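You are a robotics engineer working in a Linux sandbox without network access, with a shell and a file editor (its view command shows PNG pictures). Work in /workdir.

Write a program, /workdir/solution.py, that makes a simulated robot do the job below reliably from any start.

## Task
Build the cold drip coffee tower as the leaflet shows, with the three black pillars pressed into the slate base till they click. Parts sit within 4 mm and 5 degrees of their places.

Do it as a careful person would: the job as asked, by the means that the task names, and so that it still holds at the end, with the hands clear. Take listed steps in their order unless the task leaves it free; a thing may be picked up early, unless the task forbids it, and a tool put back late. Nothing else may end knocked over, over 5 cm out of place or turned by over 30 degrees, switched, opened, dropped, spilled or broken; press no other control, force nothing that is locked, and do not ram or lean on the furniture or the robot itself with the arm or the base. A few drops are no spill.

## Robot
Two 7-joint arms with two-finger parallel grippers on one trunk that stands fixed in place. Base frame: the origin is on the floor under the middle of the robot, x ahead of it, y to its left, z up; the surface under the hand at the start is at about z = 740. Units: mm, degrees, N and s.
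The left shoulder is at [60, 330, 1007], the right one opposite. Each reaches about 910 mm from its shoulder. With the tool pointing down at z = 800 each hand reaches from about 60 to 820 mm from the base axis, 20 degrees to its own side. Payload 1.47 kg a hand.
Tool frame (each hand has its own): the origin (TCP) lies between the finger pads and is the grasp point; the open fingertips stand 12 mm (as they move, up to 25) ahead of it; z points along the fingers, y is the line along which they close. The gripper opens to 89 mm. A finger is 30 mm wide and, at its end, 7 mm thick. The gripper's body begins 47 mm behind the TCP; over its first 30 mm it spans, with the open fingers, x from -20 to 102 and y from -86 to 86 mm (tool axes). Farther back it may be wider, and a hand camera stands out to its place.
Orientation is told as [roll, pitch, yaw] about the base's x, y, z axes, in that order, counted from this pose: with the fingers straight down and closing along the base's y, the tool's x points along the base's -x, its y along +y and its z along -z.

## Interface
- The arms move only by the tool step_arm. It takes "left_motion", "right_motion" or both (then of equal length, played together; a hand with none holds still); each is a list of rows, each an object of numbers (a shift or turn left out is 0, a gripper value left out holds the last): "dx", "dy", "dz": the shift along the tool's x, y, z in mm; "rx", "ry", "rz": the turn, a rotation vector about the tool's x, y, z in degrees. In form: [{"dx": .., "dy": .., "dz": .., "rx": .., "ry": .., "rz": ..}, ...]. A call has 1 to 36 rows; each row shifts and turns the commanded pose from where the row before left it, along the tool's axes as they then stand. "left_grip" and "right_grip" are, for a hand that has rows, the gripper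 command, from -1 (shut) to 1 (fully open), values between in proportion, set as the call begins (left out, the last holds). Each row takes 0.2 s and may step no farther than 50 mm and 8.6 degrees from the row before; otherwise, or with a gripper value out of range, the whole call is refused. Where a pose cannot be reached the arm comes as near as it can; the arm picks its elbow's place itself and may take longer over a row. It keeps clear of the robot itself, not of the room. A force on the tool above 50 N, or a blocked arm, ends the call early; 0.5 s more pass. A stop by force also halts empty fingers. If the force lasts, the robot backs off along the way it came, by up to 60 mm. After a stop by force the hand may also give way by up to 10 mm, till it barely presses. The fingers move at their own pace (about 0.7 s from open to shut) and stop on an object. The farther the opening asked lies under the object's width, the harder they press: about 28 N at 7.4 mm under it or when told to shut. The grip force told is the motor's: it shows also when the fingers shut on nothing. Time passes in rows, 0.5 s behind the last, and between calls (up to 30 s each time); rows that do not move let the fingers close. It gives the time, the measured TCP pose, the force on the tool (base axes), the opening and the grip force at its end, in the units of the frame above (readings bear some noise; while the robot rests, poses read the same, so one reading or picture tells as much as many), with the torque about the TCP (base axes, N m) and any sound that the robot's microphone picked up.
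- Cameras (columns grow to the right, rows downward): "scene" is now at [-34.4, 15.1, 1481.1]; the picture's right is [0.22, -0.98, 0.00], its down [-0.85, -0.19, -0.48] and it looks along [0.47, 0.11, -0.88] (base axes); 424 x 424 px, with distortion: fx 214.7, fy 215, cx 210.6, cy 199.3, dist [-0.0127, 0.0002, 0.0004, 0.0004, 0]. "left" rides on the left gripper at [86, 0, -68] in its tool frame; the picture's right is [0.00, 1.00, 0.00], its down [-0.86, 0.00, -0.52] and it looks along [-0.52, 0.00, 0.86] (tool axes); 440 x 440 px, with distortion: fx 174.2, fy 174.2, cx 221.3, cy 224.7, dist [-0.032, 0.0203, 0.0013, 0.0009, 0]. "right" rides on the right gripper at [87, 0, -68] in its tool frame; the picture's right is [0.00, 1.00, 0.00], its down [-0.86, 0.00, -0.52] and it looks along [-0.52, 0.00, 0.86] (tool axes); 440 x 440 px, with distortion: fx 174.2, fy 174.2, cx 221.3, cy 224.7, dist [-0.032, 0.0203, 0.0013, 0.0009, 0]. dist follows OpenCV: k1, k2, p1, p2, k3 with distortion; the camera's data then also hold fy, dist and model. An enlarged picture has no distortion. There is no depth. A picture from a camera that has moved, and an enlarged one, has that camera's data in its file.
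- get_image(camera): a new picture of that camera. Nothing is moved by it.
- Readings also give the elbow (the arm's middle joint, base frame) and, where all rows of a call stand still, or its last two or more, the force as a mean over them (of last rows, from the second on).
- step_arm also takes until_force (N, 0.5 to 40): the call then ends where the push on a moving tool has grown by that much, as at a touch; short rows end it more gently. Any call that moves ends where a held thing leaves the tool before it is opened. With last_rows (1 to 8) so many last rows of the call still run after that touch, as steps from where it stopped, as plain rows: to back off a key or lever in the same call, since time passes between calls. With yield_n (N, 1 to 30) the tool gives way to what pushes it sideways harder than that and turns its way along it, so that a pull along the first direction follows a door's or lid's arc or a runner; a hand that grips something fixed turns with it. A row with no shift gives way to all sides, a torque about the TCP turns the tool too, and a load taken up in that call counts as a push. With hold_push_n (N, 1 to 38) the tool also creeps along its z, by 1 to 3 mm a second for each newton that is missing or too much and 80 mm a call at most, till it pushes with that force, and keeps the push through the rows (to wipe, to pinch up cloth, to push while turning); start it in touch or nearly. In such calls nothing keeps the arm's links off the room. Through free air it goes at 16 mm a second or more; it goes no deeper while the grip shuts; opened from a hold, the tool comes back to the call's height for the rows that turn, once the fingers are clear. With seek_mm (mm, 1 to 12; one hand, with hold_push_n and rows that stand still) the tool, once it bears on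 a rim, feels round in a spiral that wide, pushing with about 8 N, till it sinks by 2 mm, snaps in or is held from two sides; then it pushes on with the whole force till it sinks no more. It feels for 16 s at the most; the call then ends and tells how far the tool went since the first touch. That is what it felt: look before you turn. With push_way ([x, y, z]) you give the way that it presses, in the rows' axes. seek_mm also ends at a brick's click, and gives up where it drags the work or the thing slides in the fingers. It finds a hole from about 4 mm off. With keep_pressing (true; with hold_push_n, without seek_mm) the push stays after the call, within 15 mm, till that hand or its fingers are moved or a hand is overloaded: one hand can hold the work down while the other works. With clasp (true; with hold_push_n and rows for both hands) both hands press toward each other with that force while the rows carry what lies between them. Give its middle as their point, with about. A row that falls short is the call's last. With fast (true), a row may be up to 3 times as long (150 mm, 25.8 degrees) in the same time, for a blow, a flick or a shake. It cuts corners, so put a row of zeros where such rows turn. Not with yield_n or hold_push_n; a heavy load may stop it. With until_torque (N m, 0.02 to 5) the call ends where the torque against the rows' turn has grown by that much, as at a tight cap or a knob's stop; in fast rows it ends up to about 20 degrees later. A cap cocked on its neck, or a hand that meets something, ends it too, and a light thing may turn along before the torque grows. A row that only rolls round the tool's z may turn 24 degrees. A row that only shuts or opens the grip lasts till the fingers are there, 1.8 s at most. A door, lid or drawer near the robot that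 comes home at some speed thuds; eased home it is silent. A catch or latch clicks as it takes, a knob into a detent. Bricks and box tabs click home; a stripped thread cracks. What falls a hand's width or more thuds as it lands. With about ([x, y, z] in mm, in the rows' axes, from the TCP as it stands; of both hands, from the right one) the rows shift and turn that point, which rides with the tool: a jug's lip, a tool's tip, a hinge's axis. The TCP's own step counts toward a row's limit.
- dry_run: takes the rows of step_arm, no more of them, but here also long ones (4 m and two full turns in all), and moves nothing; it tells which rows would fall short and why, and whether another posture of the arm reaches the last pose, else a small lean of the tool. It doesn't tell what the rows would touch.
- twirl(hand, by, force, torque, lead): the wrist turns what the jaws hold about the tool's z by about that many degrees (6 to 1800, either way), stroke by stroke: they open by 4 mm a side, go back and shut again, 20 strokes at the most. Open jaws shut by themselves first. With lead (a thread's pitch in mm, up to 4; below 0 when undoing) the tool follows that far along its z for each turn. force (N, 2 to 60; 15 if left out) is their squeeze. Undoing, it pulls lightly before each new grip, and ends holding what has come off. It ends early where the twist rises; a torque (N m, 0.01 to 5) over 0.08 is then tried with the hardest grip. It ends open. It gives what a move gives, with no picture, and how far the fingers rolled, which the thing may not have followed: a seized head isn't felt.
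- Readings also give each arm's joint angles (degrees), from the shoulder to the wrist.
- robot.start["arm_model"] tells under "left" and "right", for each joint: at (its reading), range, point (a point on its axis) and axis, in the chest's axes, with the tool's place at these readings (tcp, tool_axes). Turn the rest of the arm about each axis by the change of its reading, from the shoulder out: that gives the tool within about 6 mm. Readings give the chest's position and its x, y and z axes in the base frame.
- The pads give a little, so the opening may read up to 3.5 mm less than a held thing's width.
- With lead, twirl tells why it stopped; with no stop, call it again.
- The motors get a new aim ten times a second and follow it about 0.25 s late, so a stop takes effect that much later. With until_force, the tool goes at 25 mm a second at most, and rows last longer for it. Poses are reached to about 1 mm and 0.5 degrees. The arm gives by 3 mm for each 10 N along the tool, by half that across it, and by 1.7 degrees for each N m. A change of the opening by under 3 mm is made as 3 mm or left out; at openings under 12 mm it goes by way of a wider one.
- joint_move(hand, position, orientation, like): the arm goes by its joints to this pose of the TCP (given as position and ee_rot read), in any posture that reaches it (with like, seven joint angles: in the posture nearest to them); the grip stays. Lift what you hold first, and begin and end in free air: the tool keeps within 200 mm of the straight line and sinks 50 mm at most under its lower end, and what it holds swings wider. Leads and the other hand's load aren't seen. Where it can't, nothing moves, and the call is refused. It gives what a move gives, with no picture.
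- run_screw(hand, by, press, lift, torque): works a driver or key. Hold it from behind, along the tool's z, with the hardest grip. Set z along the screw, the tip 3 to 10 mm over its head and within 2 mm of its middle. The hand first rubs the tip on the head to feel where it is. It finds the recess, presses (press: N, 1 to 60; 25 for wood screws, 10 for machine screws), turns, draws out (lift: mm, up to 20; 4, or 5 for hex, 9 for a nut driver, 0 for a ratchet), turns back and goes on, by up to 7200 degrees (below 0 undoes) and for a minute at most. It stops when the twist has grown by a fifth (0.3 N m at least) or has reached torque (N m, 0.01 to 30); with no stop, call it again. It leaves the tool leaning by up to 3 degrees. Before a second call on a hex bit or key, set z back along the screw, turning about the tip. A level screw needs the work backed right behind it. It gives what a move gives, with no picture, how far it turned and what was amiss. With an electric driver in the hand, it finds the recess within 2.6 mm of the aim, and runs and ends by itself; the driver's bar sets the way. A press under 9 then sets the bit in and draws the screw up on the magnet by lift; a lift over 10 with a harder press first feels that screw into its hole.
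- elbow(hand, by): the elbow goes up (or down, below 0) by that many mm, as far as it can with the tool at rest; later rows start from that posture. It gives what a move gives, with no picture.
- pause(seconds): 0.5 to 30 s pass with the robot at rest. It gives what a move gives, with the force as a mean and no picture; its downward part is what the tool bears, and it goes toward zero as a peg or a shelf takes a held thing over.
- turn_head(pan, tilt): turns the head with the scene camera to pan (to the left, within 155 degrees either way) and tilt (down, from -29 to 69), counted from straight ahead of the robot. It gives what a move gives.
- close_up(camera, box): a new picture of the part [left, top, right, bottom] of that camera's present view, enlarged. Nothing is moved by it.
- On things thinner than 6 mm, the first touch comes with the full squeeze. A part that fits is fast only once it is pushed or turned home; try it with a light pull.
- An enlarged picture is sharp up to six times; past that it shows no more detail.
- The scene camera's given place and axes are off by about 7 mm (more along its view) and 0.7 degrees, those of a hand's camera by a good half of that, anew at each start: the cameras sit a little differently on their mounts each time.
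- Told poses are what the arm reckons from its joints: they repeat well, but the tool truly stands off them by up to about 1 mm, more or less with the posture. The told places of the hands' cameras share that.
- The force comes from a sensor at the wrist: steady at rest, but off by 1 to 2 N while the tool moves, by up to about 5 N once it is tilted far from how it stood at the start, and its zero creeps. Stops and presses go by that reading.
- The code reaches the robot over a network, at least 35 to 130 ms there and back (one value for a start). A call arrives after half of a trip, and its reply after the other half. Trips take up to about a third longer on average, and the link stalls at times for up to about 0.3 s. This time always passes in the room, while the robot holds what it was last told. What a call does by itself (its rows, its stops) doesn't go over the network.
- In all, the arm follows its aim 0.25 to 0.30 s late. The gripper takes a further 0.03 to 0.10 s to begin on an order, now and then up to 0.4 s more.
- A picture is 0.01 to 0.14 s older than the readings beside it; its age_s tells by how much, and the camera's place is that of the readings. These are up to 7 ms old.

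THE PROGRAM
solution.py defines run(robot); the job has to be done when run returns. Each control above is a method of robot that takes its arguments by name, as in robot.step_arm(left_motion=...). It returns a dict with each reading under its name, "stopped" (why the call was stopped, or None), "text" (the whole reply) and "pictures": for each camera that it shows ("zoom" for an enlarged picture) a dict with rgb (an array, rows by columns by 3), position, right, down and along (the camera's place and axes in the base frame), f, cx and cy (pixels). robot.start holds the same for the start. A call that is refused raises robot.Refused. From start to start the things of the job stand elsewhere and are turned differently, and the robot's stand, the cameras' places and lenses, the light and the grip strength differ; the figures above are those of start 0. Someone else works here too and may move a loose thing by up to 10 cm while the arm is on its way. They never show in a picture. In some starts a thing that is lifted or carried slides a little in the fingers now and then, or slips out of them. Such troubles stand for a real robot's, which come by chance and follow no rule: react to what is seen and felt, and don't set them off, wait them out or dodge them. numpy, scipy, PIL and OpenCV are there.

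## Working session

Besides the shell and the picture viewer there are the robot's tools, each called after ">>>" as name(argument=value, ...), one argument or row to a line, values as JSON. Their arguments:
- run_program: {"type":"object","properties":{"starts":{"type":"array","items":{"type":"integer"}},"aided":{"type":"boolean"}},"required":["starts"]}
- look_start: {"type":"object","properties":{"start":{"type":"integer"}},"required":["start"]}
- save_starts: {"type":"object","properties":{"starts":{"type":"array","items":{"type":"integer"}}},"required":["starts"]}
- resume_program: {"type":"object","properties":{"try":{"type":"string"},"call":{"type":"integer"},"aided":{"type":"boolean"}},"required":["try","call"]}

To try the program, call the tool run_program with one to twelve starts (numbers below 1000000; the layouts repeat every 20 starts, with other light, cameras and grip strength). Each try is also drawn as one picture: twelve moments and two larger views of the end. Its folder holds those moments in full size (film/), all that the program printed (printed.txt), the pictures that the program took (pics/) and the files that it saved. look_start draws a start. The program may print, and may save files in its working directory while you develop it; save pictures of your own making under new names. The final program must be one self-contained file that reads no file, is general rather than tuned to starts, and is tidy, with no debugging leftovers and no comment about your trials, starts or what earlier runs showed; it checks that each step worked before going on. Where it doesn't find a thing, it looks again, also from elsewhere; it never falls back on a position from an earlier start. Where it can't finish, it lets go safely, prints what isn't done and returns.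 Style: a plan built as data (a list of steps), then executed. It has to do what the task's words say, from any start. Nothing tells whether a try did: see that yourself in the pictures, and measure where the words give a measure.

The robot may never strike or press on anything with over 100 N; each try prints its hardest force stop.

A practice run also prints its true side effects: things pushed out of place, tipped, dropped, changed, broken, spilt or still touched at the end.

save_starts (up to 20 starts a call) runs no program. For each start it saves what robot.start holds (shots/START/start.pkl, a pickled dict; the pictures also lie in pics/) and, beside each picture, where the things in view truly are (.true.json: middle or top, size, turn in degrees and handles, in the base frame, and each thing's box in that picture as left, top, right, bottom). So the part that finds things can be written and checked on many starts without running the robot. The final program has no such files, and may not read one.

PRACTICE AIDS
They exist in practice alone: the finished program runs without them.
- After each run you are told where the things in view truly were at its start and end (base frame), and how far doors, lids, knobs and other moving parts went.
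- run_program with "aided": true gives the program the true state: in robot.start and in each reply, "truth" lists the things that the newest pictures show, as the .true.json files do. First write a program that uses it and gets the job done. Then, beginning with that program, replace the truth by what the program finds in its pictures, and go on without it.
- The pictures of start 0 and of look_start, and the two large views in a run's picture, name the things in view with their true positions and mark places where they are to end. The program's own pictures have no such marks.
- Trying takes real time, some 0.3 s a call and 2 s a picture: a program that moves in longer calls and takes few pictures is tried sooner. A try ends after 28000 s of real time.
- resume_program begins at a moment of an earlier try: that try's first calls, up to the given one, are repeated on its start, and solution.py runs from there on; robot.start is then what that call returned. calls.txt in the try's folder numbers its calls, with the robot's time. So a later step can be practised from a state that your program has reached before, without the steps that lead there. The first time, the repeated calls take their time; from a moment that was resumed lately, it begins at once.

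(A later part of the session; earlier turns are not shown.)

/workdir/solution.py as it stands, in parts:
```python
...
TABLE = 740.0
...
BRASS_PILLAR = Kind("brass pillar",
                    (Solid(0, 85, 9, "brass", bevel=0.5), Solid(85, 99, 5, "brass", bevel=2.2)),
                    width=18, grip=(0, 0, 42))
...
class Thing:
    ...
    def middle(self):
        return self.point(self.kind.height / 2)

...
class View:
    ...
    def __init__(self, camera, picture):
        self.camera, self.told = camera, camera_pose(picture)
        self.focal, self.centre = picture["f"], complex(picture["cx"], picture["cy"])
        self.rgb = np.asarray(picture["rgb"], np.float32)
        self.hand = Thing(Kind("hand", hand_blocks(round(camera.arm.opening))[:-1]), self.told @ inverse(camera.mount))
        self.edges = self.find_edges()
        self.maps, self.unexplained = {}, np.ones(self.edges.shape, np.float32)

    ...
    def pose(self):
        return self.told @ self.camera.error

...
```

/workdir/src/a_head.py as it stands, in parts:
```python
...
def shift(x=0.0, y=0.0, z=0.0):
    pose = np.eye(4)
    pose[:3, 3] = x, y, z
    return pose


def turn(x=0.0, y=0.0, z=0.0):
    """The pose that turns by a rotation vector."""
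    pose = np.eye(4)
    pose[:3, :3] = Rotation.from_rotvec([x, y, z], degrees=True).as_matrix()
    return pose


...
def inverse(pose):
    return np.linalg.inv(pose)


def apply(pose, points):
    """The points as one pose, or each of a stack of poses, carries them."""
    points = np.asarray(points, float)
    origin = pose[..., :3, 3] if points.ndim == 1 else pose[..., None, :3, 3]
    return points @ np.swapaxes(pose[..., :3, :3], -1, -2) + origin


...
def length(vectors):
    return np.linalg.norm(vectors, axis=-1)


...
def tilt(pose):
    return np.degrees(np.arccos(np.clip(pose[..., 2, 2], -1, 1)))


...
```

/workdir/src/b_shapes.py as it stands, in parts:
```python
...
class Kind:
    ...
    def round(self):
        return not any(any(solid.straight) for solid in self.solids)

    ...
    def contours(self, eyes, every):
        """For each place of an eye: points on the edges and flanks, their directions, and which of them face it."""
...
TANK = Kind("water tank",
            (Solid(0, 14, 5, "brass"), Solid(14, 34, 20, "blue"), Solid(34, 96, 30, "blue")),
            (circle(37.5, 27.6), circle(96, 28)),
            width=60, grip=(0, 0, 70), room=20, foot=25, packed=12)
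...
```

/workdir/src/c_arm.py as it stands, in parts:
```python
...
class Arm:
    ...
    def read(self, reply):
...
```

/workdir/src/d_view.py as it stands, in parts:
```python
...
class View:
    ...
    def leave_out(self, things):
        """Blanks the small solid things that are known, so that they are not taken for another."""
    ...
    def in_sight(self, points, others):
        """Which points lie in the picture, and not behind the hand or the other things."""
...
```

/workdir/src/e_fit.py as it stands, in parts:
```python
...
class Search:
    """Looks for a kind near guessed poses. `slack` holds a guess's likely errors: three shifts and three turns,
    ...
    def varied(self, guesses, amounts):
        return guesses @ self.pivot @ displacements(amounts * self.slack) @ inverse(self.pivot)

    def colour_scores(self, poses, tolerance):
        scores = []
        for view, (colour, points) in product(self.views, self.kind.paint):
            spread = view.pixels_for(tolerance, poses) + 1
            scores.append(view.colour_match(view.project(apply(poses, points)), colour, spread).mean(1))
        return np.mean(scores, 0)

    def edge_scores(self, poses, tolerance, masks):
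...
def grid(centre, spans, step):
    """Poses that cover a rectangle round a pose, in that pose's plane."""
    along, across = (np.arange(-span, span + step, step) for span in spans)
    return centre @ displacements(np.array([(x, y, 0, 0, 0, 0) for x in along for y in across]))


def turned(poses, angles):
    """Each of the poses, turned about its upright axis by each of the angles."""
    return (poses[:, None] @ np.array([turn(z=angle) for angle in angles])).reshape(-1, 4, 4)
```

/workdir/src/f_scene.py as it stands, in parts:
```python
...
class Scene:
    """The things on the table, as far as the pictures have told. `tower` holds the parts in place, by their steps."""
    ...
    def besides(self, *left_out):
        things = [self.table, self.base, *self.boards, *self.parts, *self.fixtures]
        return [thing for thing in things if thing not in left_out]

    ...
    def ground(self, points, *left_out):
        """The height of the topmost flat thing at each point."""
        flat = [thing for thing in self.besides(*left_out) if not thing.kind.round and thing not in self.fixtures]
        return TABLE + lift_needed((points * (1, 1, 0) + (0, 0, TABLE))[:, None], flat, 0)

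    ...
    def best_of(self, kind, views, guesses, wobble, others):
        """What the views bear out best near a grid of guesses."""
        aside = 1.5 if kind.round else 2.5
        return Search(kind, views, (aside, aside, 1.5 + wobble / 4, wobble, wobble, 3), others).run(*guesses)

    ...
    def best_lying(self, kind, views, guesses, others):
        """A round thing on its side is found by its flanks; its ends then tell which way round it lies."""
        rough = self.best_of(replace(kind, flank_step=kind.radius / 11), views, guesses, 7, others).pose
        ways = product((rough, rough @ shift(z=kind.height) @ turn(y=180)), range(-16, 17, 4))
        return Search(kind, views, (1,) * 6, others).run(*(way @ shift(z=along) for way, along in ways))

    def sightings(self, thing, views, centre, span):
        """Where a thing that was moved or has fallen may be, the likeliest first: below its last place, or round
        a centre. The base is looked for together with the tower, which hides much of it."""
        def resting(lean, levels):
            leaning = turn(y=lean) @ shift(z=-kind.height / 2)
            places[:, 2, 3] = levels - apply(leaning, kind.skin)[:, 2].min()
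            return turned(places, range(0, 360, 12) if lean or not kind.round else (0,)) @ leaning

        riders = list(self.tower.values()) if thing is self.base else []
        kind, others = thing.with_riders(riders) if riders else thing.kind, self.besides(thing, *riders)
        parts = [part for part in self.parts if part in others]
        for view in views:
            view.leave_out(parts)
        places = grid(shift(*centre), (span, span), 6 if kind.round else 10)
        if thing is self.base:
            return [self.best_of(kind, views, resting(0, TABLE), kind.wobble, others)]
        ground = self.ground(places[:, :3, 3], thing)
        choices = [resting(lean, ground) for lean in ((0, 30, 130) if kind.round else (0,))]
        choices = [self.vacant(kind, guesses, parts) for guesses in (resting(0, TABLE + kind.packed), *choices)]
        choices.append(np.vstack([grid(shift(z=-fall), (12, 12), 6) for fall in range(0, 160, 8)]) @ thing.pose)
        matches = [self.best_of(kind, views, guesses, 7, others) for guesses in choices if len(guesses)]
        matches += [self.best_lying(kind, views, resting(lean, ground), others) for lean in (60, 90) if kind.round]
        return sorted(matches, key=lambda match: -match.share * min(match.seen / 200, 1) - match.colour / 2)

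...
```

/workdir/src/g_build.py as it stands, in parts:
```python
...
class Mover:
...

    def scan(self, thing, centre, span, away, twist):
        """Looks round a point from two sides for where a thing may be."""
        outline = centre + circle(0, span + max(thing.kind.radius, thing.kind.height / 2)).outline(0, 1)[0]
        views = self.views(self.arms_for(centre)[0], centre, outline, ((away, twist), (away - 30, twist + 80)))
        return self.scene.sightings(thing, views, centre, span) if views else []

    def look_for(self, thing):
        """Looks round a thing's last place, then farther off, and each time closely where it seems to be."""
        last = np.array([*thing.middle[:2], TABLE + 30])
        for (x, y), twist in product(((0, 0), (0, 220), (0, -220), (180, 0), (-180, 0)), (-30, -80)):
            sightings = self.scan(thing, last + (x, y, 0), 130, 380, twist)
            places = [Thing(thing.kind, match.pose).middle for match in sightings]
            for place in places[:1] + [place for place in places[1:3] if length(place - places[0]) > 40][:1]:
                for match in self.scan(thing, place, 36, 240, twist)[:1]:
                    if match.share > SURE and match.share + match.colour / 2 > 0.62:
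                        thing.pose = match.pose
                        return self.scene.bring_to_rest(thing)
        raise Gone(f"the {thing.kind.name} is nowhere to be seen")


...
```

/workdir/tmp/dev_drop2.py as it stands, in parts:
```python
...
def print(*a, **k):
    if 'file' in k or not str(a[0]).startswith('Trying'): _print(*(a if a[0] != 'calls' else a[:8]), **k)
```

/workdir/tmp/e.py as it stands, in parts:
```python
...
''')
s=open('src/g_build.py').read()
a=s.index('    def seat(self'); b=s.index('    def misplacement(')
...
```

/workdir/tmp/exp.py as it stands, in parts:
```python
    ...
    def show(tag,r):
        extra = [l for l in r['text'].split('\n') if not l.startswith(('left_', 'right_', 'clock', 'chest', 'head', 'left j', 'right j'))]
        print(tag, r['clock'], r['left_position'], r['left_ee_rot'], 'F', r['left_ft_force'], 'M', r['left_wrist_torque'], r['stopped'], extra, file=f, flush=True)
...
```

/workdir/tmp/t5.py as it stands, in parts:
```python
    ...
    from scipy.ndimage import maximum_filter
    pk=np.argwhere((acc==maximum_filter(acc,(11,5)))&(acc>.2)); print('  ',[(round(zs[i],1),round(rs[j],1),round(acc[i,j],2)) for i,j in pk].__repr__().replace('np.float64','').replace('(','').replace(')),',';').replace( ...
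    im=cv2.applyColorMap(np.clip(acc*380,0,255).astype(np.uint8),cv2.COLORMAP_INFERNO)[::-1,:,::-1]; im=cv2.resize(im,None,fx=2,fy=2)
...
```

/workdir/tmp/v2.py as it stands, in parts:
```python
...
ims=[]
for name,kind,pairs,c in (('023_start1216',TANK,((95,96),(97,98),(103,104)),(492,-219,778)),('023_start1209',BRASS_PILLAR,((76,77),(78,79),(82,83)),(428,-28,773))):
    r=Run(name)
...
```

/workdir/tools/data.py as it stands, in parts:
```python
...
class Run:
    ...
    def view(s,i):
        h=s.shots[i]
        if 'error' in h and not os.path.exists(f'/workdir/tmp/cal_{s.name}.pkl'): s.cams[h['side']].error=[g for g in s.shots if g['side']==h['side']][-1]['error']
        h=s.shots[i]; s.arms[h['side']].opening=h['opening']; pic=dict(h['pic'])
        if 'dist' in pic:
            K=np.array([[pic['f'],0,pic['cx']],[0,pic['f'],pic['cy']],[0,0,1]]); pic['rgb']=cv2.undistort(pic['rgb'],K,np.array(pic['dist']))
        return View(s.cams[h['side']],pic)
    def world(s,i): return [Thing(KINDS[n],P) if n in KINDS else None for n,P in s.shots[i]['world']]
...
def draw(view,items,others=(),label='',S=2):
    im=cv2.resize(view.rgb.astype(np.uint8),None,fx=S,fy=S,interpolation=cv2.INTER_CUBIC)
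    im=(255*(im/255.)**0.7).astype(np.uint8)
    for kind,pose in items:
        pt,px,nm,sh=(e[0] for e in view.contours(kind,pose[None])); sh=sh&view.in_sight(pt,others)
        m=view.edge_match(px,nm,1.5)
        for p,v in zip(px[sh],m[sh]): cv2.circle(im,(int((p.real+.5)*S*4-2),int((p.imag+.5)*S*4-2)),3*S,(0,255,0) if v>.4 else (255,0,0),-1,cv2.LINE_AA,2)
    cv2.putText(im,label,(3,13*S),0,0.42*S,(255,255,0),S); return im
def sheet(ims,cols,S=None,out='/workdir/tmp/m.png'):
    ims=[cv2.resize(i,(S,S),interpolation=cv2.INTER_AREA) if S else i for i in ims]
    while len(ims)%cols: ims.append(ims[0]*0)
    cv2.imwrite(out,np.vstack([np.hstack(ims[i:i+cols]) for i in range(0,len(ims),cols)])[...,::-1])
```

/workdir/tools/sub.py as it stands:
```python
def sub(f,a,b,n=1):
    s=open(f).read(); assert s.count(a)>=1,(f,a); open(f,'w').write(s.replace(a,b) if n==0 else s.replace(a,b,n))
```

View /workdir/tmp/m.png

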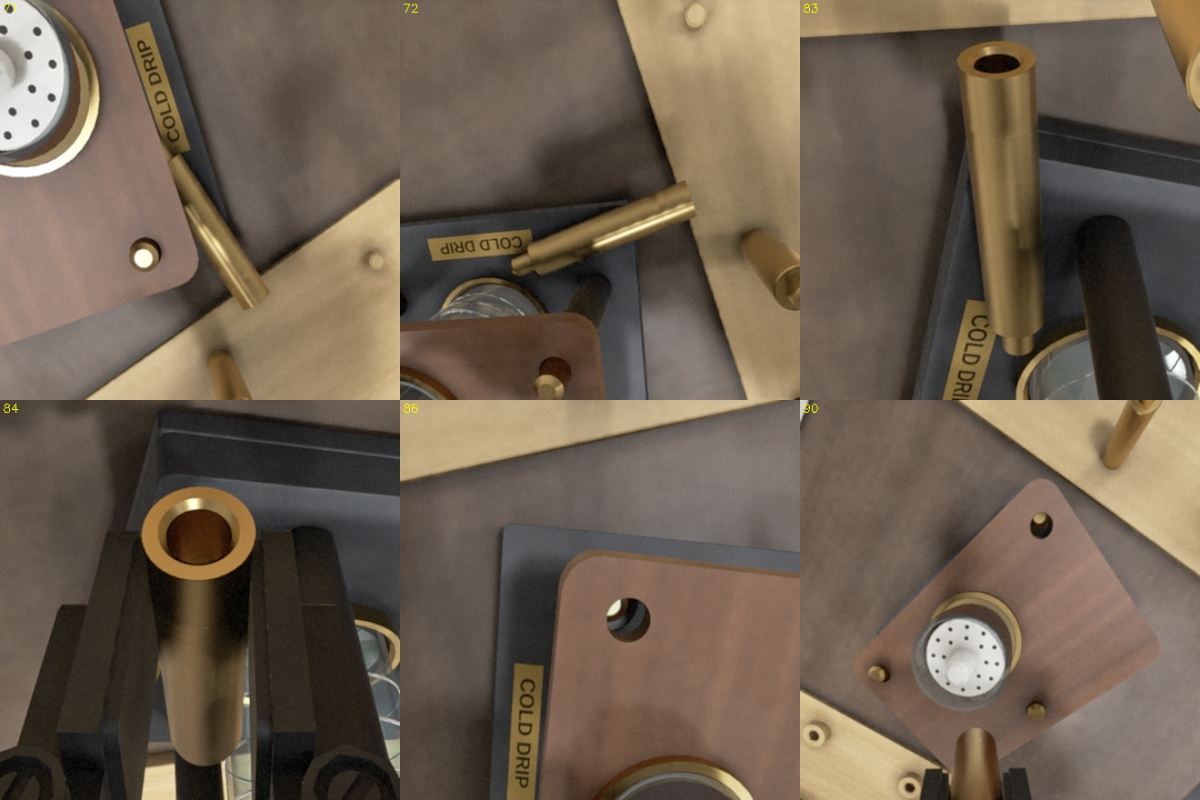

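```bash
cd /workdir && cat tmp/dev_drop2.py; echo ------; cat tmp/dev_rest.py; echo ------; sed -n 80,140p tmp/dev_log.py; echo ------; cat tools/mock.py; echo -----; cat tmp/r3.py; grep -n -E "^[A-Z]|chose" runs/023_start1213/log.txt | tail -n 32 | cut -c1-150
```

```text
# ---- dev: lets the load fall at a random point of its carry
DROP = dict(rng=None, armed=False, done=set())
ODDS = {BRASS_PILLAR: 0.85, BLACK_PILLAR: 0.25, LID: 1.0, DECK: 0.25}
_co = Builder.carry_out
def _co2(self, step):
    if DROP['rng'] is None: DROP['rng'] = np.random.default_rng(int(abs(SPY.start['pictures']['left']['rgb'].astype(int).sum())))
    if step.name not in DROP['done']:
        DROP['done'].add(step.name); DROP['armed'] = DROP['rng'].random() < ODDS.get(step.kind, 0)
    return _co(self, step)
Builder.carry_out = _co2
_st = Arm.step
def _st2(self, rows, **o):
    if DROP['armed'] and self.load and 'put' in STACK and len(rows) > 6 and not o:
        P, ok = self.aim, []
        for k, r in enumerate(rows):
            P = P @ displacements(np.array([[r.get(n, 0) for n in ('dx', 'dy', 'dz', 'rx', 'ry', 'rz')]]))[0]
            foot = apply(P @ self.hold, (0, 0, 0))
            if BASE.solids[0].side_distance(apply(inverse(BUILDER.scene.base.pose), foot)) > 15 and foot[2] > TABLE + 45 and k > 1: ok.append((k + 1, round(foot[2] - TABLE)))
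        if ok:
            DROP['armed'] = False; k, fall = ok[DROP['rng'].integers(len(ok))]; g = f'{self.side}_grip'
            log('INJECT DROP', self.load.kind.name, k, len(rows), 'fall', fall); FAILS.append('DROP')
            _st(self, rows[:k]); _st(self, [STILL] * 3, **{g: float(min(1, (self.opening + 14) / 44.5 - 1))}); r = _st(self, [STILL], **{g: -1.0})
            r['stopped'] = 'injected'; return r
    return _st(self, rows, **o)
Arm.step = _st2
_trace(Builder, 'lay_aside')
_print = print
def print(*a, **k):
    if 'file' in k or not str(a[0]).startswith('Trying'): _print(*(a if a[0] != 'calls' else a[:8]), **k)
------
# ---- dev: where do dropped pillars come to rest?
def _run(robot):
    b = Builder(robot); b.look_round(); S = b.scene
    rng = np.random.default_rng(int(robot.start['pictures']['left']['rgb'].astype(int).sum())); out = []
    for step in brass + black:
        ghosts = []
        if step in brass:
            for s in (*black, lower_deck, cup):
                b.tower[s] = Thing(s.kind, b.seat(s)); ghosts.append(b.tower[s])
        S.parts += ghosts
        try:
            b.begun = None; arm = b.fetch(step); thing = arm.load
            spin = b.best_spin(arm, step, thing, inverse(arm.hold))[1]; seated = b.seat(step) @ spin @ inverse(arm.hold)
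            real = arm.step; state = {}
            def cut(rows, **o):
                if len(rows) > 6 and not state:
                    k = int(rng.integers(1, len(rows) - 1)); g = f'{arm.side}_grip'; real(rows[:k]); state['from'] = thing.pose
                    for op in (22, 30): real([STILL], **{g: op / 44.5 - 1})
                    r = real([STILL], **{g: -1.0}); r['stopped'] = 'injected'; return r
                return real(rows, **o)
            arm.step = cut
            try: b.travel(arm, shift(*-50 * unit(seated[:3, 0] * (1, 1, 0))) @ raised(seated, step.depth + 30))
            finally: del arm.step
        except Failure as e: log('F', e)
        for g in ghosts: S.parts.remove(g)
        b.tower.clear()
        if not any(a.load for a in b.arms) or 'from' not in state: b.back_off(); b.lost.clear(); continue
        arm.load = None; arm.aim = arm.pose; S.parts.remove(thing); b.park(arm); robot.pause(seconds=5)
        T = [t for c in ('scene', 'left', 'right') for t in robot.get_image(camera=c)['truth'] if t['name'] == thing.kind.name]
        T = [t for t in T if t['centre'][2] > 700 and all(length(t['centre'] - p.middle) > 12 for p in S.parts if p.kind is thing.kind)
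             and all(length(np.array(t['centre']) - o['centre']) > 12 for o in out if o.get('centre'))]
        rec = dict(kind=thing.kind.name, start=state['from'])
        if T:
            rec.update(T[0]); thing.pose = shift(*T[0]['centre']) @ shift(z=-thing.kind.height / 2)
            for m in b.scan(thing, np.array(T[0]['centre'], float), 12, 240, -30)[:1]: rec.update(pose=m.pose, share=m.share); thing.pose = m.pose
            S.fixtures.append(thing)
        rec['world'] = [(t.kind.name, t.pose) for t in S.besides(thing)[1:]]; out.append(rec); pickle.dump(out, open('rest.pkl', 'wb'))
        log('REST', thing.kind.name, state['from'][:3, 3].round(), rec.get('centre'), rec.get('tilt'), rec.get('share'), thing.middle.round())
    b.withdraw()
------
    finally:
        pickle.dump(dict(shots=SHOTS, calls=SPY.calls, start={k: v for k, v in robot.start.items()}), open('data.pkl', 'wb'))
        print('calls', SPY.n, 'clock', SPY.clock, 'cpu', round(time.process_time() - t0), 'pics', len(SHOTS), 'failures', FAILS)
STACK, FAILS = [], []
def _trace(cls, name, quiet=False):
    f = getattr(cls, name)
    def g(self, *a, **k):
        if not quiet: log(name.upper(), *[getattr(x, 'name', None) or getattr(getattr(x, 'kind', None), 'name', None) or getattr(x, 'side', '') for x in a], getattr(self, 'side', ''))
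        STACK.append(name)
        try: return f(self, *a, **k)
        except Failure as e:
            if not getattr(e, 'told', 0): log('FAILURE in', name, e); FAILS.append(str(e)[4:44]); e.told = 1
            raise
        finally: STACK.pop()
    setattr(cls, name, g)
for _n in ('carry_out', 'hand_over', 'press_home', 'lower', 'put_back', 'survey', 'look_for', 'back_off', 'straighten', 'withdraw'): _trace(Builder, _n)
for _n in ('fetch', 'put', 'let_go', 'overview', 'close_on'): _trace(Builder, _n, True)
for _n in ('measure', 'measure_load'): _trace(Scene, _n, True)
_trace(Arm, 'seek')
_cal = Scene.calibrate
def _c(self, views):
    _cal(self, views); e = views[0].camera.error; log('  camera', e[:3, 3].round(1), rotation_vector(e).round(2), 'base', versus(BASE, self.base.pose))
Scene.calibrate = _c
------
"""Offline check of the planner: ideal robot, truth as sight. mock.py [fall] starts..."""
import sys,glob,pickle,json,os,time
os.environ['OMP_NUM_THREADS']='1'; os.environ['OPENBLAS_NUM_THREADS']='1'
for f in sorted(glob.glob('/workdir/src/*.py')): exec(compile(open(f).read(),f,'exec'))
src=open('/workdir/tmp/dev_log.py').read()
exec(src[src.index('KINDS ='):src.index('class Spy')]); exec(src[src.index('def truth_pose'):src.index('SHOTS = []')])
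FALL=sys.argv[1]=='fall'
class Mock:
    Refused=KeyError
    def __init__(s,n):
        s.start=pickle.load(open(f'/workdir/shots/{n}/start.pkl','rb'))
        s.truth=[t for f in sorted(glob.glob(f'/workdir/shots/{n}/pics/*.true.json')) for t in json.load(open(f))['things']]
        if not any('rack' in t['name'] for t in s.truth):
            c=[t for t in s.truth if 'peg' in t['name']][0]['centre']; s.truth.append(dict(name='bamboo rack board',centre=[c[0],c[1]+530,751],size=[250,320,22],yaw=-90,tilt=0))
        s.things=[]
        for t in s.truth:
            if t['name'] in KINDS:
                P=truth_pose(t)
                if not any(x.kind.name==t['name'] and distance(x.pose,P)<30 for x in s.things): s.things.append(Thing(KINDS[t['name']],P))
ST={}
LEAF={**pickle.load(open('/workdir/tmp/leaf0.pkl','rb')),**pickle.load(open('/workdir/tmp/leaf1.pkl','rb'))}
Camera.look=lambda s,p:1
def ff(s,v):
    T=R.things; s.base=[t for t in T if t.kind is BASE][0]; s.boards=[t for t in T if t.kind in KITS]
    c=np.mean([b.pose for b in s.boards],0)[:3,3]
    s.fixtures=[Thing(LEAFLET_STAND,shift(-float(os.environ.get('NEAR',0)))@LEAF[n%20]),*(Thing(CLUTTER,b.pose) for b in s.boards)]
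def fk(s,board,v):
    if len(v)<2: ST['bad'].append('kit views')
    s.parts+=[t for t in R.things if t.kind in KITS[board.kind]]
    s.fixtures=[t for t in s.fixtures if t.kind is not CLUTTER or distance(t.pose,board.pose)>1]
def cal(s,v):
    if len(v)<4: ST['bad'].append('calib views')
Scene.find_furniture=ff; Scene.find_kit=fk; Scene.calibrate=cal; Scene.measure=lambda *a:[]; Scene.measure_load=lambda *a:None
def fa(s,t,v,c,span):
    if len(v)<2: ST['bad'].append('find views')
    return [Match(t.pose,1,200,1)]
Scene.sightings=fa
def move(s,*poses,pace=30.,**o):
    rows=s.rows(poses,pace); ST['t']+=len(rows)*.2+.8
    way=np.array([blend(a,b,k) for a,b in zip([s.aim,*poses],poses) for k in (.5,1)])
    q,p,strain=s.postures(way)
    ST['stretch']=max(ST['stretch'],length(p[:,5]-s.shoulder).max()); ST['j6']=min(ST['j6'],q[:,5].min()); ST['j7']=max(ST['j7'],abs(q[:,6]).max()); ST['j5']=max(ST['j5'],abs(q[:,4]).max())
    if np.isinf(strain).any(): ST['bad'].append((ST['step'],s.side,way[np.isinf(strain)][0][:3,3].round().tolist(),q[np.isinf(strain)][0].round().tolist()))
    s.aim=s.pose=poses[-1]; s.joints=q[-1]
    if s.load: s.load.pose=s.pose@s.hold
Arm.move=move
def grip(s,o): s.opening=o or ST['w']; ST['t']+=1.2
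Arm.grip=grip; Arm.rest=lambda s:None
Arm.swing_to=lambda s,p:(setattr(s,'aim',p),setattr(s,'pose',p))
Builder.lower=Builder.press_home=lambda s,arm,seated:(arm.move(seated,pace=1.2),True)[1]
_c=Builder.close_on
def close_on(s,arm,thing,grasp,*start):
    ST['w']=jaw_width(thing.kind,grasp)
    ST['out'].append(f"{thing.kind.name.split()[-1][:3]}:{arm.side[0]}{180-tilt(grasp):.0f}"); _c(s,arm,thing,grasp,*start)
Builder.close_on=close_on
for n in map(int,sys.argv[1+FALL:]):
    ST.update(t=0,stretch=0,j6=180,j7=0,j5=0,bad=[],out=[],step='look'); t0=time.time(); rng=np.random.default_rng(n)
    R=Mock(n); b=Builder(R)
    try:
        b.look_round()
        for step in PLAN:
            ST['step']=step.name
            if FALL and step.kind.round:
                t=[p for p in b.scene.parts if p.kind is step.kind and p not in b.tower.values()][0]; b.begun=t; k=t.kind; old=t.pose
                for _ in range(200):
                    c=old[:3,3]+rng.uniform(-100,100,3); t.pose=shift(*c)@turn(z=rng.uniform(0,360))@turn(y={LID:139,SCREEN:122}.get(k,90))@shift(z=-k.height/2)
                    pts=apply(t.pose,k.skin); g=b.scene.ground(t.middle[None],t)[0]; t.pose=raised(t.pose,g-pts[:,2].min())
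                    if lift_needed(apply(t.pose[None],k.skin),b.scene.besides(t),0)[0]<1: break
                b.look_for(t)
                try: b.choose(step)
                except Failure: ST['out'].append('NOGRASP'); t.pose=old
            b.carry_out(step)
        b.withdraw()
    except Failure as e: print('   FAIL',e)
    print(n,' '.join(ST['out']),*[f"{k}={ST[k]:.0f}" for k in ('t','stretch','j5','j6','j7')],f'cpu{time.time()-t0:.0f}',ST['bad'][:3],flush=True)
-----
exec(open('/workdir/tmp/r2.py').read().split("if __name__")[0])
def random_case(seed,name):
    rng=np.random.default_rng(seed); kind=KINDS[name]; global n,R
    n=int(rng.integers(20)); R=Mock(n); ST.update(t=0,stretch=0,j6=180,j7=0,j5=0,bad=[],out=[],step='x'); b=Builder(R); b.look_round(); S=b.scene
    S.fixtures+=[Thing(HOLDER,upright(p.pose)) for p in S.parts if p.kind in PILLARS]
    step=[s for s in PLAN if s.kind is kind][-1]
    for s in PLAN[:PLAN.index(step)]:
        t=[p for p in S.parts if p.kind is s.kind and p not in b.tower.values()][0]; t.pose=b.seat(s); b.tower[s]=t
    thing=[p for p in S.parts if p.kind is kind and p not in b.tower.values()][0]; b.begun=thing; src=thing.middle; others=S.besides(thing)
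    tall=[t for t in others if t is not S.table and t not in S.boards and t.kind is not HOLDER]
    lean=float(ARGS[1]) if len(ARGS)>1 else 90
    while True:
        c=src+(S.base.pose[:3,3]-src)*rng.uniform(0.3,0.8)+rng.normal(0,40,3); P=shift(*c)@turn(z=rng.uniform(0,360))@turn(y=lean)@shift(z=-kind.height/2)
        def rest(P):
            pts=apply(P,kind.skin); return raised(P,(S.ground(pts,thing)-pts[:,2]).max())
        def blocked(P):
            pts=apply(P,kind.skin); return pts[:,2].min()>TABLE+9 or clearance(pts[None],tall)[0]<0.3 or (S.ground(pts,thing)-pts[:,2]).max()>0.3
        P=rest(P)
        if blocked(P) or P[0,3]<380: continue
        if lean==90 and rng.random()<.7:
            d=P[:3,1]*rng.choice([-1,1])
            for k in range(150):
                Q=shift(*d)@P
                if blocked(Q): break
                P=Q
                if k%10==0: P=raised(P,min(0,rest(P)[2,3]-P[2,3]))
            if apply(P,(0,0,kind.height/2))[0]<S.boards[0].pose[0,3]-190: continue
        thing.pose=P; return b,step,thing
ims=[]
for seed in range(int(ARGS[2]),int(ARGS[3])):
    b,step,thing=random_case(seed,ARGS[0]); t0=time.time(); im=top(b,thing,f'{seed}')
    rel=apply(inverse(b.scene.base.pose),thing.middle)[:2].round(); res=attempt(b,step)
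    print(seed,n,rel,res,len(ST['bad']) or '',f'{time.time()-t0:.0f}s',flush=True)
    if 'FAIL' in res: cv2.imwrite(f'tmp/fail_{ARGS[0][:5]}_{seed}.png',im)
545:CARRY_OUT third brass pillar 
546:FAILURE in fetch no hand can bring the brass pillar to its place
547:BACK_OFF 
550:LOOK_FOR brass pillar 
577:CARRY_OUT third brass pillar 
578:FAILURE in fetch no hand can bring the brass pillar to its place
579:BACK_OFF 
582:LOOK_FOR brass pillar 
609:CARRY_OUT third brass pillar 
610:FAILURE in fetch no hand can bring the brass pillar to its place
611:BACK_OFF 
614:LOOK_FOR brass pillar 
641:CARRY_OUT third brass pillar 
642:FAILURE in fetch no hand can bring the brass pillar to its place
643:BACK_OFF 
646:LOOK_FOR brass pillar 
673:CARRY_OUT third brass pillar 
674:FAILURE in fetch no hand can bring the brass pillar to its place
675:BACK_OFF 
678:LOOK_FOR brass pillar 
705:CARRY_OUT third brass pillar 
706:FAILURE in fetch no hand can bring the brass pillar to its place
707:BACK_OFF 
710:LOOK_FOR brass pillar 
737:CARRY_OUT third brass pillar 
738:FAILURE in fetch no hand can bring the brass pillar to its place
739:BACK_OFF 
742:LOOK_FOR brass pillar 
769:CARRY_OUT third brass pillar 
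770:FAILURE in fetch no hand can bring the brass pillar to its place
771:WITHDRAW 
772:BACK_OFF 
```

```bash
cd /workdir && cat tmp/r2.py; cat tools/sub.py; nproc; cat > tmp/v4.py <<'E'
exec(open('/workdir/tools/data.py').read())
r=Run('023_start1213'); N=len(r.shots)
sheet([draw(r.view(i),[],label=str(i),S=1) for i in (N-4,N-3,N-2,N-1)],4,S=400)
pickle.dump(r.shots[-1]['world'],open('tmp/world_1213.pkl','wb'))
print([(n,P[:3,3].round(),round(float(tilt(P)))) for n,P in r.shots[-1]['world']])
E
python3 tmp/v4.py
```

```text
exec(open('/workdir/tmp/r0.py').read())
def top(b,thing,label,extra=()):
    im=np.full((440,440,3),235,np.uint8); c=thing.middle
    def px(p): return np.int32(np.c_[220-(p[:,1]-c[1])*1.0,220-(p[:,0]-c[0])*1.0])
    items=[(t,s) for t in b.scene.besides(thing)[1:]+[thing] for s in t.kind.solids]
    for t,s in sorted(items,key=lambda x:x[0].point(x[1].high)[2]+1000*(x[0] is thing)):
        P=apply(t.pose,np.vstack([s.outline(z,2)[0] for z in (s.low,s.high)])); h=cv2.convexHull(px(P))
        col=(0,0,255) if t is thing else dict(bamboo=(130,200,230),slate=(110,100,100),walnut=(60,80,140),black=(0,0,0),brass=(0,160,200)).get(s.colour,(200,200,180))
        cv2.fillConvexPoly(im,h,col); cv2.polylines(im,[h],True,(60,60,60))
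    cv2.circle(im,tuple(px(thing.point(0)[None])[0].tolist()),4,(0,255,0),-1)
    for P in extra:
        for p in px(P): cv2.circle(im,tuple(p.tolist()),1,(255,0,0),-1)
    cv2.putText(im,label,(3,16),0,.55,(0,0,0),1); return im
if __name__=='__main__' and ARGS:
    ims=[]
    for num,i,r in cases():
        if f'{num}.{i}' in ARGS:
            b,step,thing=setup(num,r); ims.append(top(b,thing,f'{num}.{i} tilt {tilt(thing.pose):.0f}'))
    while len(ims)%4: ims.append(ims[0]*0)
    cv2.imwrite('tmp/m.png',np.vstack([np.hstack(ims[i:i+4]) for i in range(0,len(ims),4)]))
def sub(f,a,b,n=1):
    s=open(f).read(); assert s.count(a)>=1,(f,a); open(f,'w').write(s.replace(a,b) if n==0 else s.replace(a,b,n))
2
[('slate base', array([506., 215., 740.]), 0), ('bamboo peg board', array([571., -56., 740.]), 0), ('bamboo rack board', array([573., 472., 740.]), 0), ('brass pillar', array([493., 280., 870.]), 0), ('brass pillar', array([479., 125., 748.]), 89), ('brass pillar', array([475., 158., 869.]), 0), ('grounds cup', array([508., 215., 848.]), 0), ('water tank', array([ 679., -139.,  752.]), 0), ('tank lid', array([436., -23., 748.]), 0), ('drip screen', array([507., 215., 897.]), 0), ('glass beaker', array([507., 217., 765.]), 1), ('black pillar', array([561., 207., 753.]), 1), ('black pillar', array([493., 280., 752.]), 0), ('black pillar', array([475., 157., 753.]), 0), ('walnut deck', array([506., 215., 860.]), 0), ('walnut deck', array([473., 505., 760.]), 0)]
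```

View /workdir/tmp/m.png

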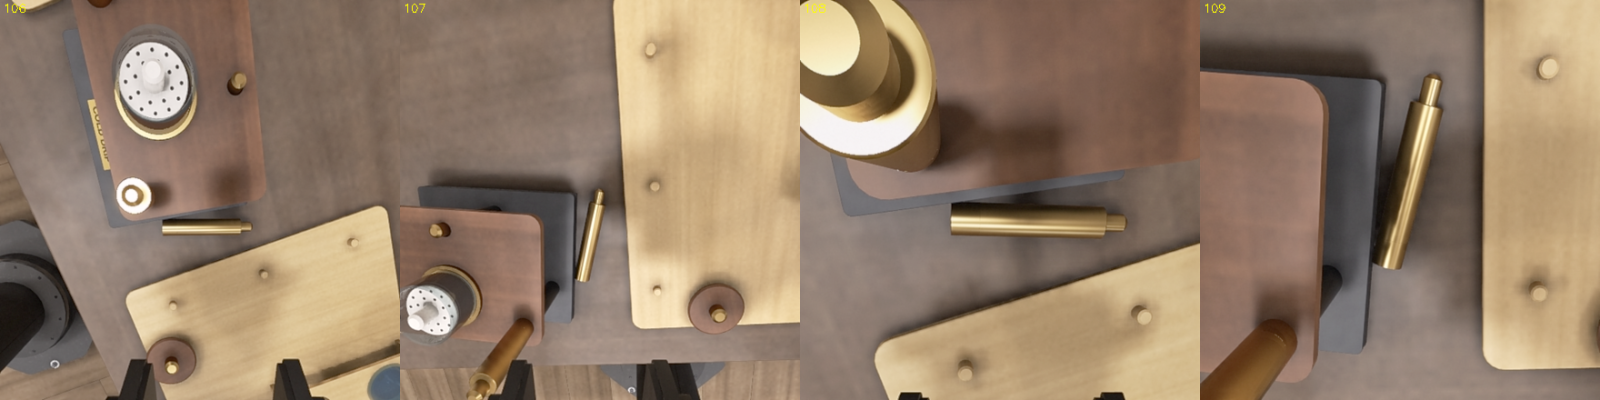

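```bash
cd /workdir && cat > tmp/v5.py <<'E'
exec(open('/workdir/tools/data.py').read())
r=Run('023_start1216'); kind=TANK
TRUE=shift(491,-218.7,778.5)@turn(z=180)@turn(y=90)@shift(z=-48)
def run(self,*guesses,KEEP=150,CW=0.3):
    guesses, self.slack = np.array(guesses), np.array(self.slack, float)
    self.pivot = inverse(guesses[0]) @ shift(*apply(guesses[0], (0, 0, self.kind.height / 2)))
    masks = [view.in_sight(view.contours(self.kind, guesses[:1])[0], self.others) | (len(guesses) > 1) for view in self.views]
    skin = apply(inverse(self.pivot), self.kind.skin)
    levers = [np.radians(length(np.cross(axis, skin)).max()) for axis in np.eye(3)]
    reach = self.slack * (1, 1, 1, *levers)
    amounts, ranges = np.zeros((len(guesses), 6)), np.full(6, 2.0)
    while True:
        tolerance = (ranges * reach).max()
        poses = self.varied(guesses, amounts)
        col=self.colour_scores(poses, tolerance); e=np.concatenate([self.edge_scores(b, 0.7 * tolerance, masks) for b in np.array_split(poses,1+len(poses)//1000)])
        scores = CW*col - 0.004 * length(amounts) ** 2+e
        d=length(apply(poses,[(0,0,0),(0,0,96)])-apply(TRUE,[(0,0,0),(0,0,96)])).max(1); o=np.argsort(-scores); k=d.argmin(); t=o[0]
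        print(f'tol {tolerance:.1f} n{len(poses)} nearest d={d[k]:.1f} rank {list(o).index(k)} e={e[k]:.2f} c={col[k]:.2f} | top d={d[t]:.0f} e={e[t]:.2f} c={col[t]:.2f}')
        if tolerance<3: break
        best=o[:KEEP]; guesses, amounts = guesses[best], amounts[best]
        widest = (ranges * reach).argmax(); ranges[widest] /= 3
        steps = np.outer([-2, 0, 2], np.eye(6)[widest] * ranges)
        guesses, amounts = np.repeat(guesses, 3, 0), (amounts[:, None] + steps).reshape(-1, 6)
for pr in ((95,96),(103,104)):
    vs=[r.view(i) for i in pr]
    places=grid(shift(491,-218,778),(36,36),6); g=turned(places,range(0,360,12))@turn(y=90)@shift(z=-48)
    run(Search(replace(kind,flank_step=kind.radius/11),vs,(1.5,1.5,3.25,7,7,3)),*g); print()
E
time python3 tmp/v5.py
```

```text
tol 13.8 n5070 nearest d=0.9 rank 199 e=0.28 c=0.99 | top d=96 e=0.54 c=0.90
tol 7.3 n450 nearest d=59.3 rank 343 e=0.22 c=0.64 | top d=96 e=0.51 c=0.86
tol 6.5 n450 nearest d=66.6 rank 406 e=0.32 c=0.64 | top d=96 e=0.51 c=0.84
tol 5.9 n450 nearest d=80.9 rank 438 e=0.35 c=0.50 | top d=96 e=0.47 c=0.80
tol 4.6 n450 nearest d=82.8 rank 445 e=0.21 c=0.67 | top d=96 e=0.38 c=0.71
tol 3.0 n450 nearest d=85.5 rank 269 e=0.24 c=0.51 | top d=90 e=0.30 c=0.51
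tol 3.0 n450 nearest d=84.8 rank 350 e=0.23 c=0.44 | top d=91 e=0.32 c=0.61
tol 2.4 n450 nearest d=87.1 rank 428 e=0.23 c=0.44 | top d=91 e=0.32 c=0.49

tol 13.8 n5070 nearest d=0.9 rank 748 e=0.07 c=0.99 | top d=105 e=0.41 c=0.99
tol 7.3 n450 nearest d=57.2 rank 328 e=0.21 c=0.64 | top d=96 e=0.52 c=0.72
tol 6.5 n450 nearest d=66.7 rank 326 e=0.31 c=0.60 | top d=96 e=0.51 c=0.66
tol 5.9 n450 nearest d=70.0 rank 414 e=0.34 c=0.54 | top d=100 e=0.51 c=0.59
tol 4.6 n450 nearest d=83.0 rank 421 e=0.32 c=0.50 | top d=94 e=0.50 c=0.44
tol 3.0 n450 nearest d=86.1 rank 250 e=0.27 c=0.45 | top d=115 e=0.27 c=0.76
tol 3.0 n450 nearest d=88.4 rank 425 e=0.29 c=0.35 | top d=115 e=0.27 c=0.76
tol 2.4 n450 nearest d=88.3 rank 341 e=0.30 c=0.35 | top d=115 e=0.23 c=0.75

real	0m4.939s
user	0m3.640s
sys	0m0.325s
```

```bash
cd /workdir && cp solution.py tmp/solution_pre024.py && mkdir -p tmp/src_pre024 && cp src/*.py tmp/src_pre024/ && python3 - <<'E'
exec(open('tools/sub.py').read())
f='src/f_scene.py'
sub(f,"range(-16, 17, 4))","range(-36, 37, 4))")
sub(f,'''    def sightings(self, thing, views, centre, span):
        """Where a thing that was moved or has fallen may be, the likeliest first: below its last place, or round
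        a centre. The base is looked for together with the tower, which hides much of it."""''',
'''    def sightings(self, thing, views, centre, span, hints):
        """Where a thing that was moved or has fallen may be, the likeliest first: round a centre, below its last
        place, or in a hinted pose. The base is looked for together with the tower, which hides much of it."""''')
sub(f,'''        matches = [self.best_of(kind, views, guesses, 7, others) for guesses in choices if len(guesses)]
''','''        matches = [self.best_of(kind, views, guesses, 7, others) for guesses in (*choices, hints) if len(guesses)]
''')
f='src/g_build.py'
sub(f,"def scan(self, thing, centre, span, away, twist):","def scan(self, thing, centre, span, away, twist, hints=()):")
sub(f,"self.scene.sightings(thing, views, centre, span) if views","self.scene.sightings(thing, views, centre, span, hints) if views")
sub(f,'''            sightings = self.scan(thing, last + (x, y, 0), 130, 380, twist)
            places = [Thing(thing.kind, match.pose).middle for match in sightings]
            for place in places[:1] + [place for place in places[1:3] if length(place - places[0]) > 40][:1]:
                for match in self.scan(thing, place, 36, 240, twist)[:1]:
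''','''            hints = [match.pose for match in self.scan(thing, last + (x, y, 0), 130, 380, twist)[:3]]
            places = [Thing(thing.kind, pose).middle for pose in hints]
            for place in places[:1] + [place for place in places[1:] if length(place - places[0]) > 40][:1]:
                for match in self.scan(thing, place, 36, 240, twist, hints)[:1]:
''')
E
cat > tmp/v6.py <<'E'
exec(open('/workdir/tools/data.py').read())
def scene_at(r,i):
    W=r.world(i); S=Scene(); S.base=W[0]; S.boards=W[1:3]; S.parts=W[3:]; return S
for name,kind,c,rounds in (('023_start1216',TANK,(492,-219,778),(((95,96),(97,98)),((101,102),(103,104)))),('023_start1209',BRASS_PILLAR,(428,-28,773),(((76,77),(78,79)),((80,81),(82,83))))):
    r=Run(name)
    for far,near in rounds:
        S=scene_at(r,far[0]); thing=[p for p in S.parts if p.kind is kind and (kind is TANK or abs(p.middle[2]-919)>2 or length(p.middle[:2]-(421,-83))<30)][-1]
        last=np.array([*thing.middle[:2],TABLE+30]); show=lambda ms:[(round(m.share,2),m.seen,round(m.colour,2),(Thing(kind,m.pose).middle-c).round().tolist(),round(float(tilt(m.pose)))) for m in ms[:3]]
        ms=S.sightings(thing,[r.view(i) for i in far],last,130,()); print(name,thing.middle,'far',show(ms))
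        ms=S.sightings(thing,[r.view(i) for i in near],Thing(kind,ms[0].pose).middle,36,[m.pose for m in ms[:3]]); print('   near',show(ms),flush=True)
E
time python3 tmp/v6.py | sed 's/np.float64//g;s/np.float32//g'
```

```text
023_start1216 [ 417.3  -193.61  796.  ] far [((0.36), 702, (0.53), [-35.0, 2.0, 1.0], 93), ((0.26), 697, (0.65), [2.0, 1.0, -1.0], 78), ((0.19), 655, (0.66), [1.0, 3.0, 19.0], 139)]
   near [((0.35), 712, (0.72), [-1.0, 0.0, 0.0], 90), ((0.13), 702, (0.67), [1.0, 0.0, 25.0], 133), ((0.14), 712, (0.48), [-16.0, 25.0, 5.0], 73)]
023_start1216 [ 417.3  -193.61  796.  ] far [((0.36), 704, (0.52), [-1.0, 1.0, -0.0], 91), ((0.21), 698, (0.69), [4.0, 0.0, -1.0], 75), ((0.18), 672, (0.58), [-24.0, 9.0, 22.0], 135)]
   near [((0.36), 712, (0.62), [-1.0, 0.0, 1.0], 90), ((0.15), 664, (0.66), [-29.0, 5.0, 22.0], 140), ((0.19), 688, (0.38), [-2.0, 1.0, 15.0], 14)]
023_start1209 [421.14 -77.58 923.27] far [((0.37), 210, (0.34), [39.0, 34.0, 30.0], 140), ((0.37), 240, (0.34), [47.0, 38.0, -7.0], 91), ((0.42), 163, (0.32), [48.0, 31.0, 8.0], 132)]
   near [((0.19), 325, (0.47), [8.0, -3.0, 39.0], 28), ((0.23), 275, (0.36), [8.0, -14.0, 2.0], 84), ((0.17), 322, (0.46), [10.0, -3.0, 42.0], 14)]
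023_start1209 [421.14 -77.58 923.27] far [((0.24), 322, (0.45), [10.0, -29.0, 17.0], 18), ((0.3), 171, (0.4), [5.0, -22.0, -0.0], 140), ((0.28), 205, (0.33), [10.0, -18.0, -27.0], 84)]
   near [((0.28), 188, (0.48), [6.0, -21.0, -0.0], 139), ((0.31), 195, (0.33), [10.0, -22.0, 0.0], 141), ((0.22), 334, (0.48), [10.0, -34.0, 24.0], 8)]
real	2m54.097s
user	2m36.754s
sys	0m6.427s
```

```bash
cd /workdir && cat > tmp/v7.py <<'E'
exec(open('/workdir/tmp/v6.py').read().split('for name,kind')[0])
r=Run('023_start1209'); kind=BRASS_PILLAR; c=np.array([428,-28,773.])
S=scene_at(r,76); print([(p.kind.name,p.middle.round()) for p in S.parts if p.kind is kind])
thing=[p for p in S.parts if p.kind is kind and p not in [] and abs(p.middle[2]-923.27)<.1][0]
print(S.ground(c[None],thing), apply(inverse(S.base.pose),c))
print(S.ground(grid(shift(*c),(12,12),6)[:,:3,3],thing).reshape(5,5))
TRUE=shift(428.9,-27.5,773)@turn(z=102)@turn(y=90)@shift(z=-49.5)
exec(open('/workdir/tmp/v5.py').read().split('TRUE=')[1].split('\n',1)[1].split('for pr in')[0].replace('(0,0,96)','(0,0,99)'))
for pr in ((76,77),(80,81),(82,83)):
    vs=[r.view(i) for i in pr]; others=S.besides(thing)
    for v in vs: v.leave_out([p for p in S.parts if p is not thing])
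    places=grid(shift(*c),(36,36),6); places[:,2,3]=S.ground(places[:,:3,3],thing)+9; g=turned(places,range(0,360,12))@turn(y=90)@shift(z=-49.5)
    run(Search(replace(kind,flank_step=kind.radius/11),vs,(1.5,1.5,3.25,7,7,3),others),*g); print()
E
time python3 tmp/v7.py
```

```text
[('brass pillar', array([421., -78., 923.])), ('brass pillar', array([403.,  -5., 919.])), ('brass pillar', array([502.,  70., 919.]))]
[764.11] [-55.64 -55.8   32.97]
[[764.11 764.11 764.11 764.11 869.97]
 [764.11 764.11 764.11 764.11 764.11]
 [740.   764.11 764.11 764.11 764.11]
 [740.   764.11 764.11 764.11 764.11]
 [740.   740.   764.11 764.11 764.11]]
tol 12.3 n5070 nearest d=6.2 rank 16 e=0.56 c=0.61 | top d=125 e=0.58 c=0.80
tol 6.5 n450 nearest d=6.2 rank 102 e=0.41 c=0.53 | top d=125 e=0.54 c=0.67
tol 5.3 n450 nearest d=6.2 rank 267 e=0.39 c=0.52 | top d=125 e=0.55 c=0.66
tol 4.1 n450 nearest d=2.7 rank 179 e=0.41 c=0.51 | top d=125 e=0.52 c=0.60
tol 3.0 n450 nearest d=10.1 rank 349 e=0.33 c=0.49 | top d=125 e=0.41 c=0.54
tol 3.0 n450 nearest d=10.7 rank 212 e=0.38 c=0.49 | top d=118 e=0.42 c=0.55
tol 2.2 n450 nearest d=11.3 rank 318 e=0.26 c=0.48 | top d=132 e=0.34 c=0.55

tol 12.3 n5070 nearest d=6.2 rank 33 e=0.44 c=0.54 | top d=122 e=0.51 c=0.58
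tol 6.5 n450 nearest d=6.2 rank 107 e=0.29 c=0.47 | top d=116 e=0.42 c=0.52
tol 5.3 n450 nearest d=6.2 rank 284 e=0.29 c=0.46 | top d=116 e=0.42 c=0.51
tol 4.1 n450 nearest d=2.7 rank 118 e=0.32 c=0.45 | top d=121 e=0.39 c=0.46
tol 3.0 n450 nearest d=2.7 rank 109 e=0.26 c=0.44 | top d=121 e=0.32 c=0.45
tol 3.0 n450 nearest d=2.7 rank 226 e=0.26 c=0.44 | top d=120 e=0.33 c=0.46
tol 2.2 n450 nearest d=10.5 rank 399 e=0.14 c=0.44 | top d=122 e=0.26 c=0.42

tol 12.3 n5070 nearest d=6.2 rank 48 e=0.53 c=0.62 | top d=120 e=0.60 c=0.79
tol 6.5 n450 nearest d=6.2 rank 85 e=0.40 c=0.53 | top d=116 e=0.54 c=0.56
tol 5.3 n450 nearest d=6.2 rank 241 e=0.37 c=0.51 | top d=116 e=0.53 c=0.54
tol 4.1 n450 nearest d=2.7 rank 74 e=0.43 c=0.47 | top d=121 e=0.52 c=0.54
tol 3.0 n450 nearest d=2.7 rank 161 e=0.40 c=0.46 | top d=119 e=0.51 c=0.51
tol 3.0 n450 nearest d=3.8 rank 332 e=0.41 c=0.46 | top d=119 e=0.51 c=0.51
tol 2.2 n450 nearest d=31.6 rank 203 e=0.36 c=0.51 | top d=120 e=0.45 c=0.48

real	0m8.093s
user	0m6.094s
sys	0m0.348s
```

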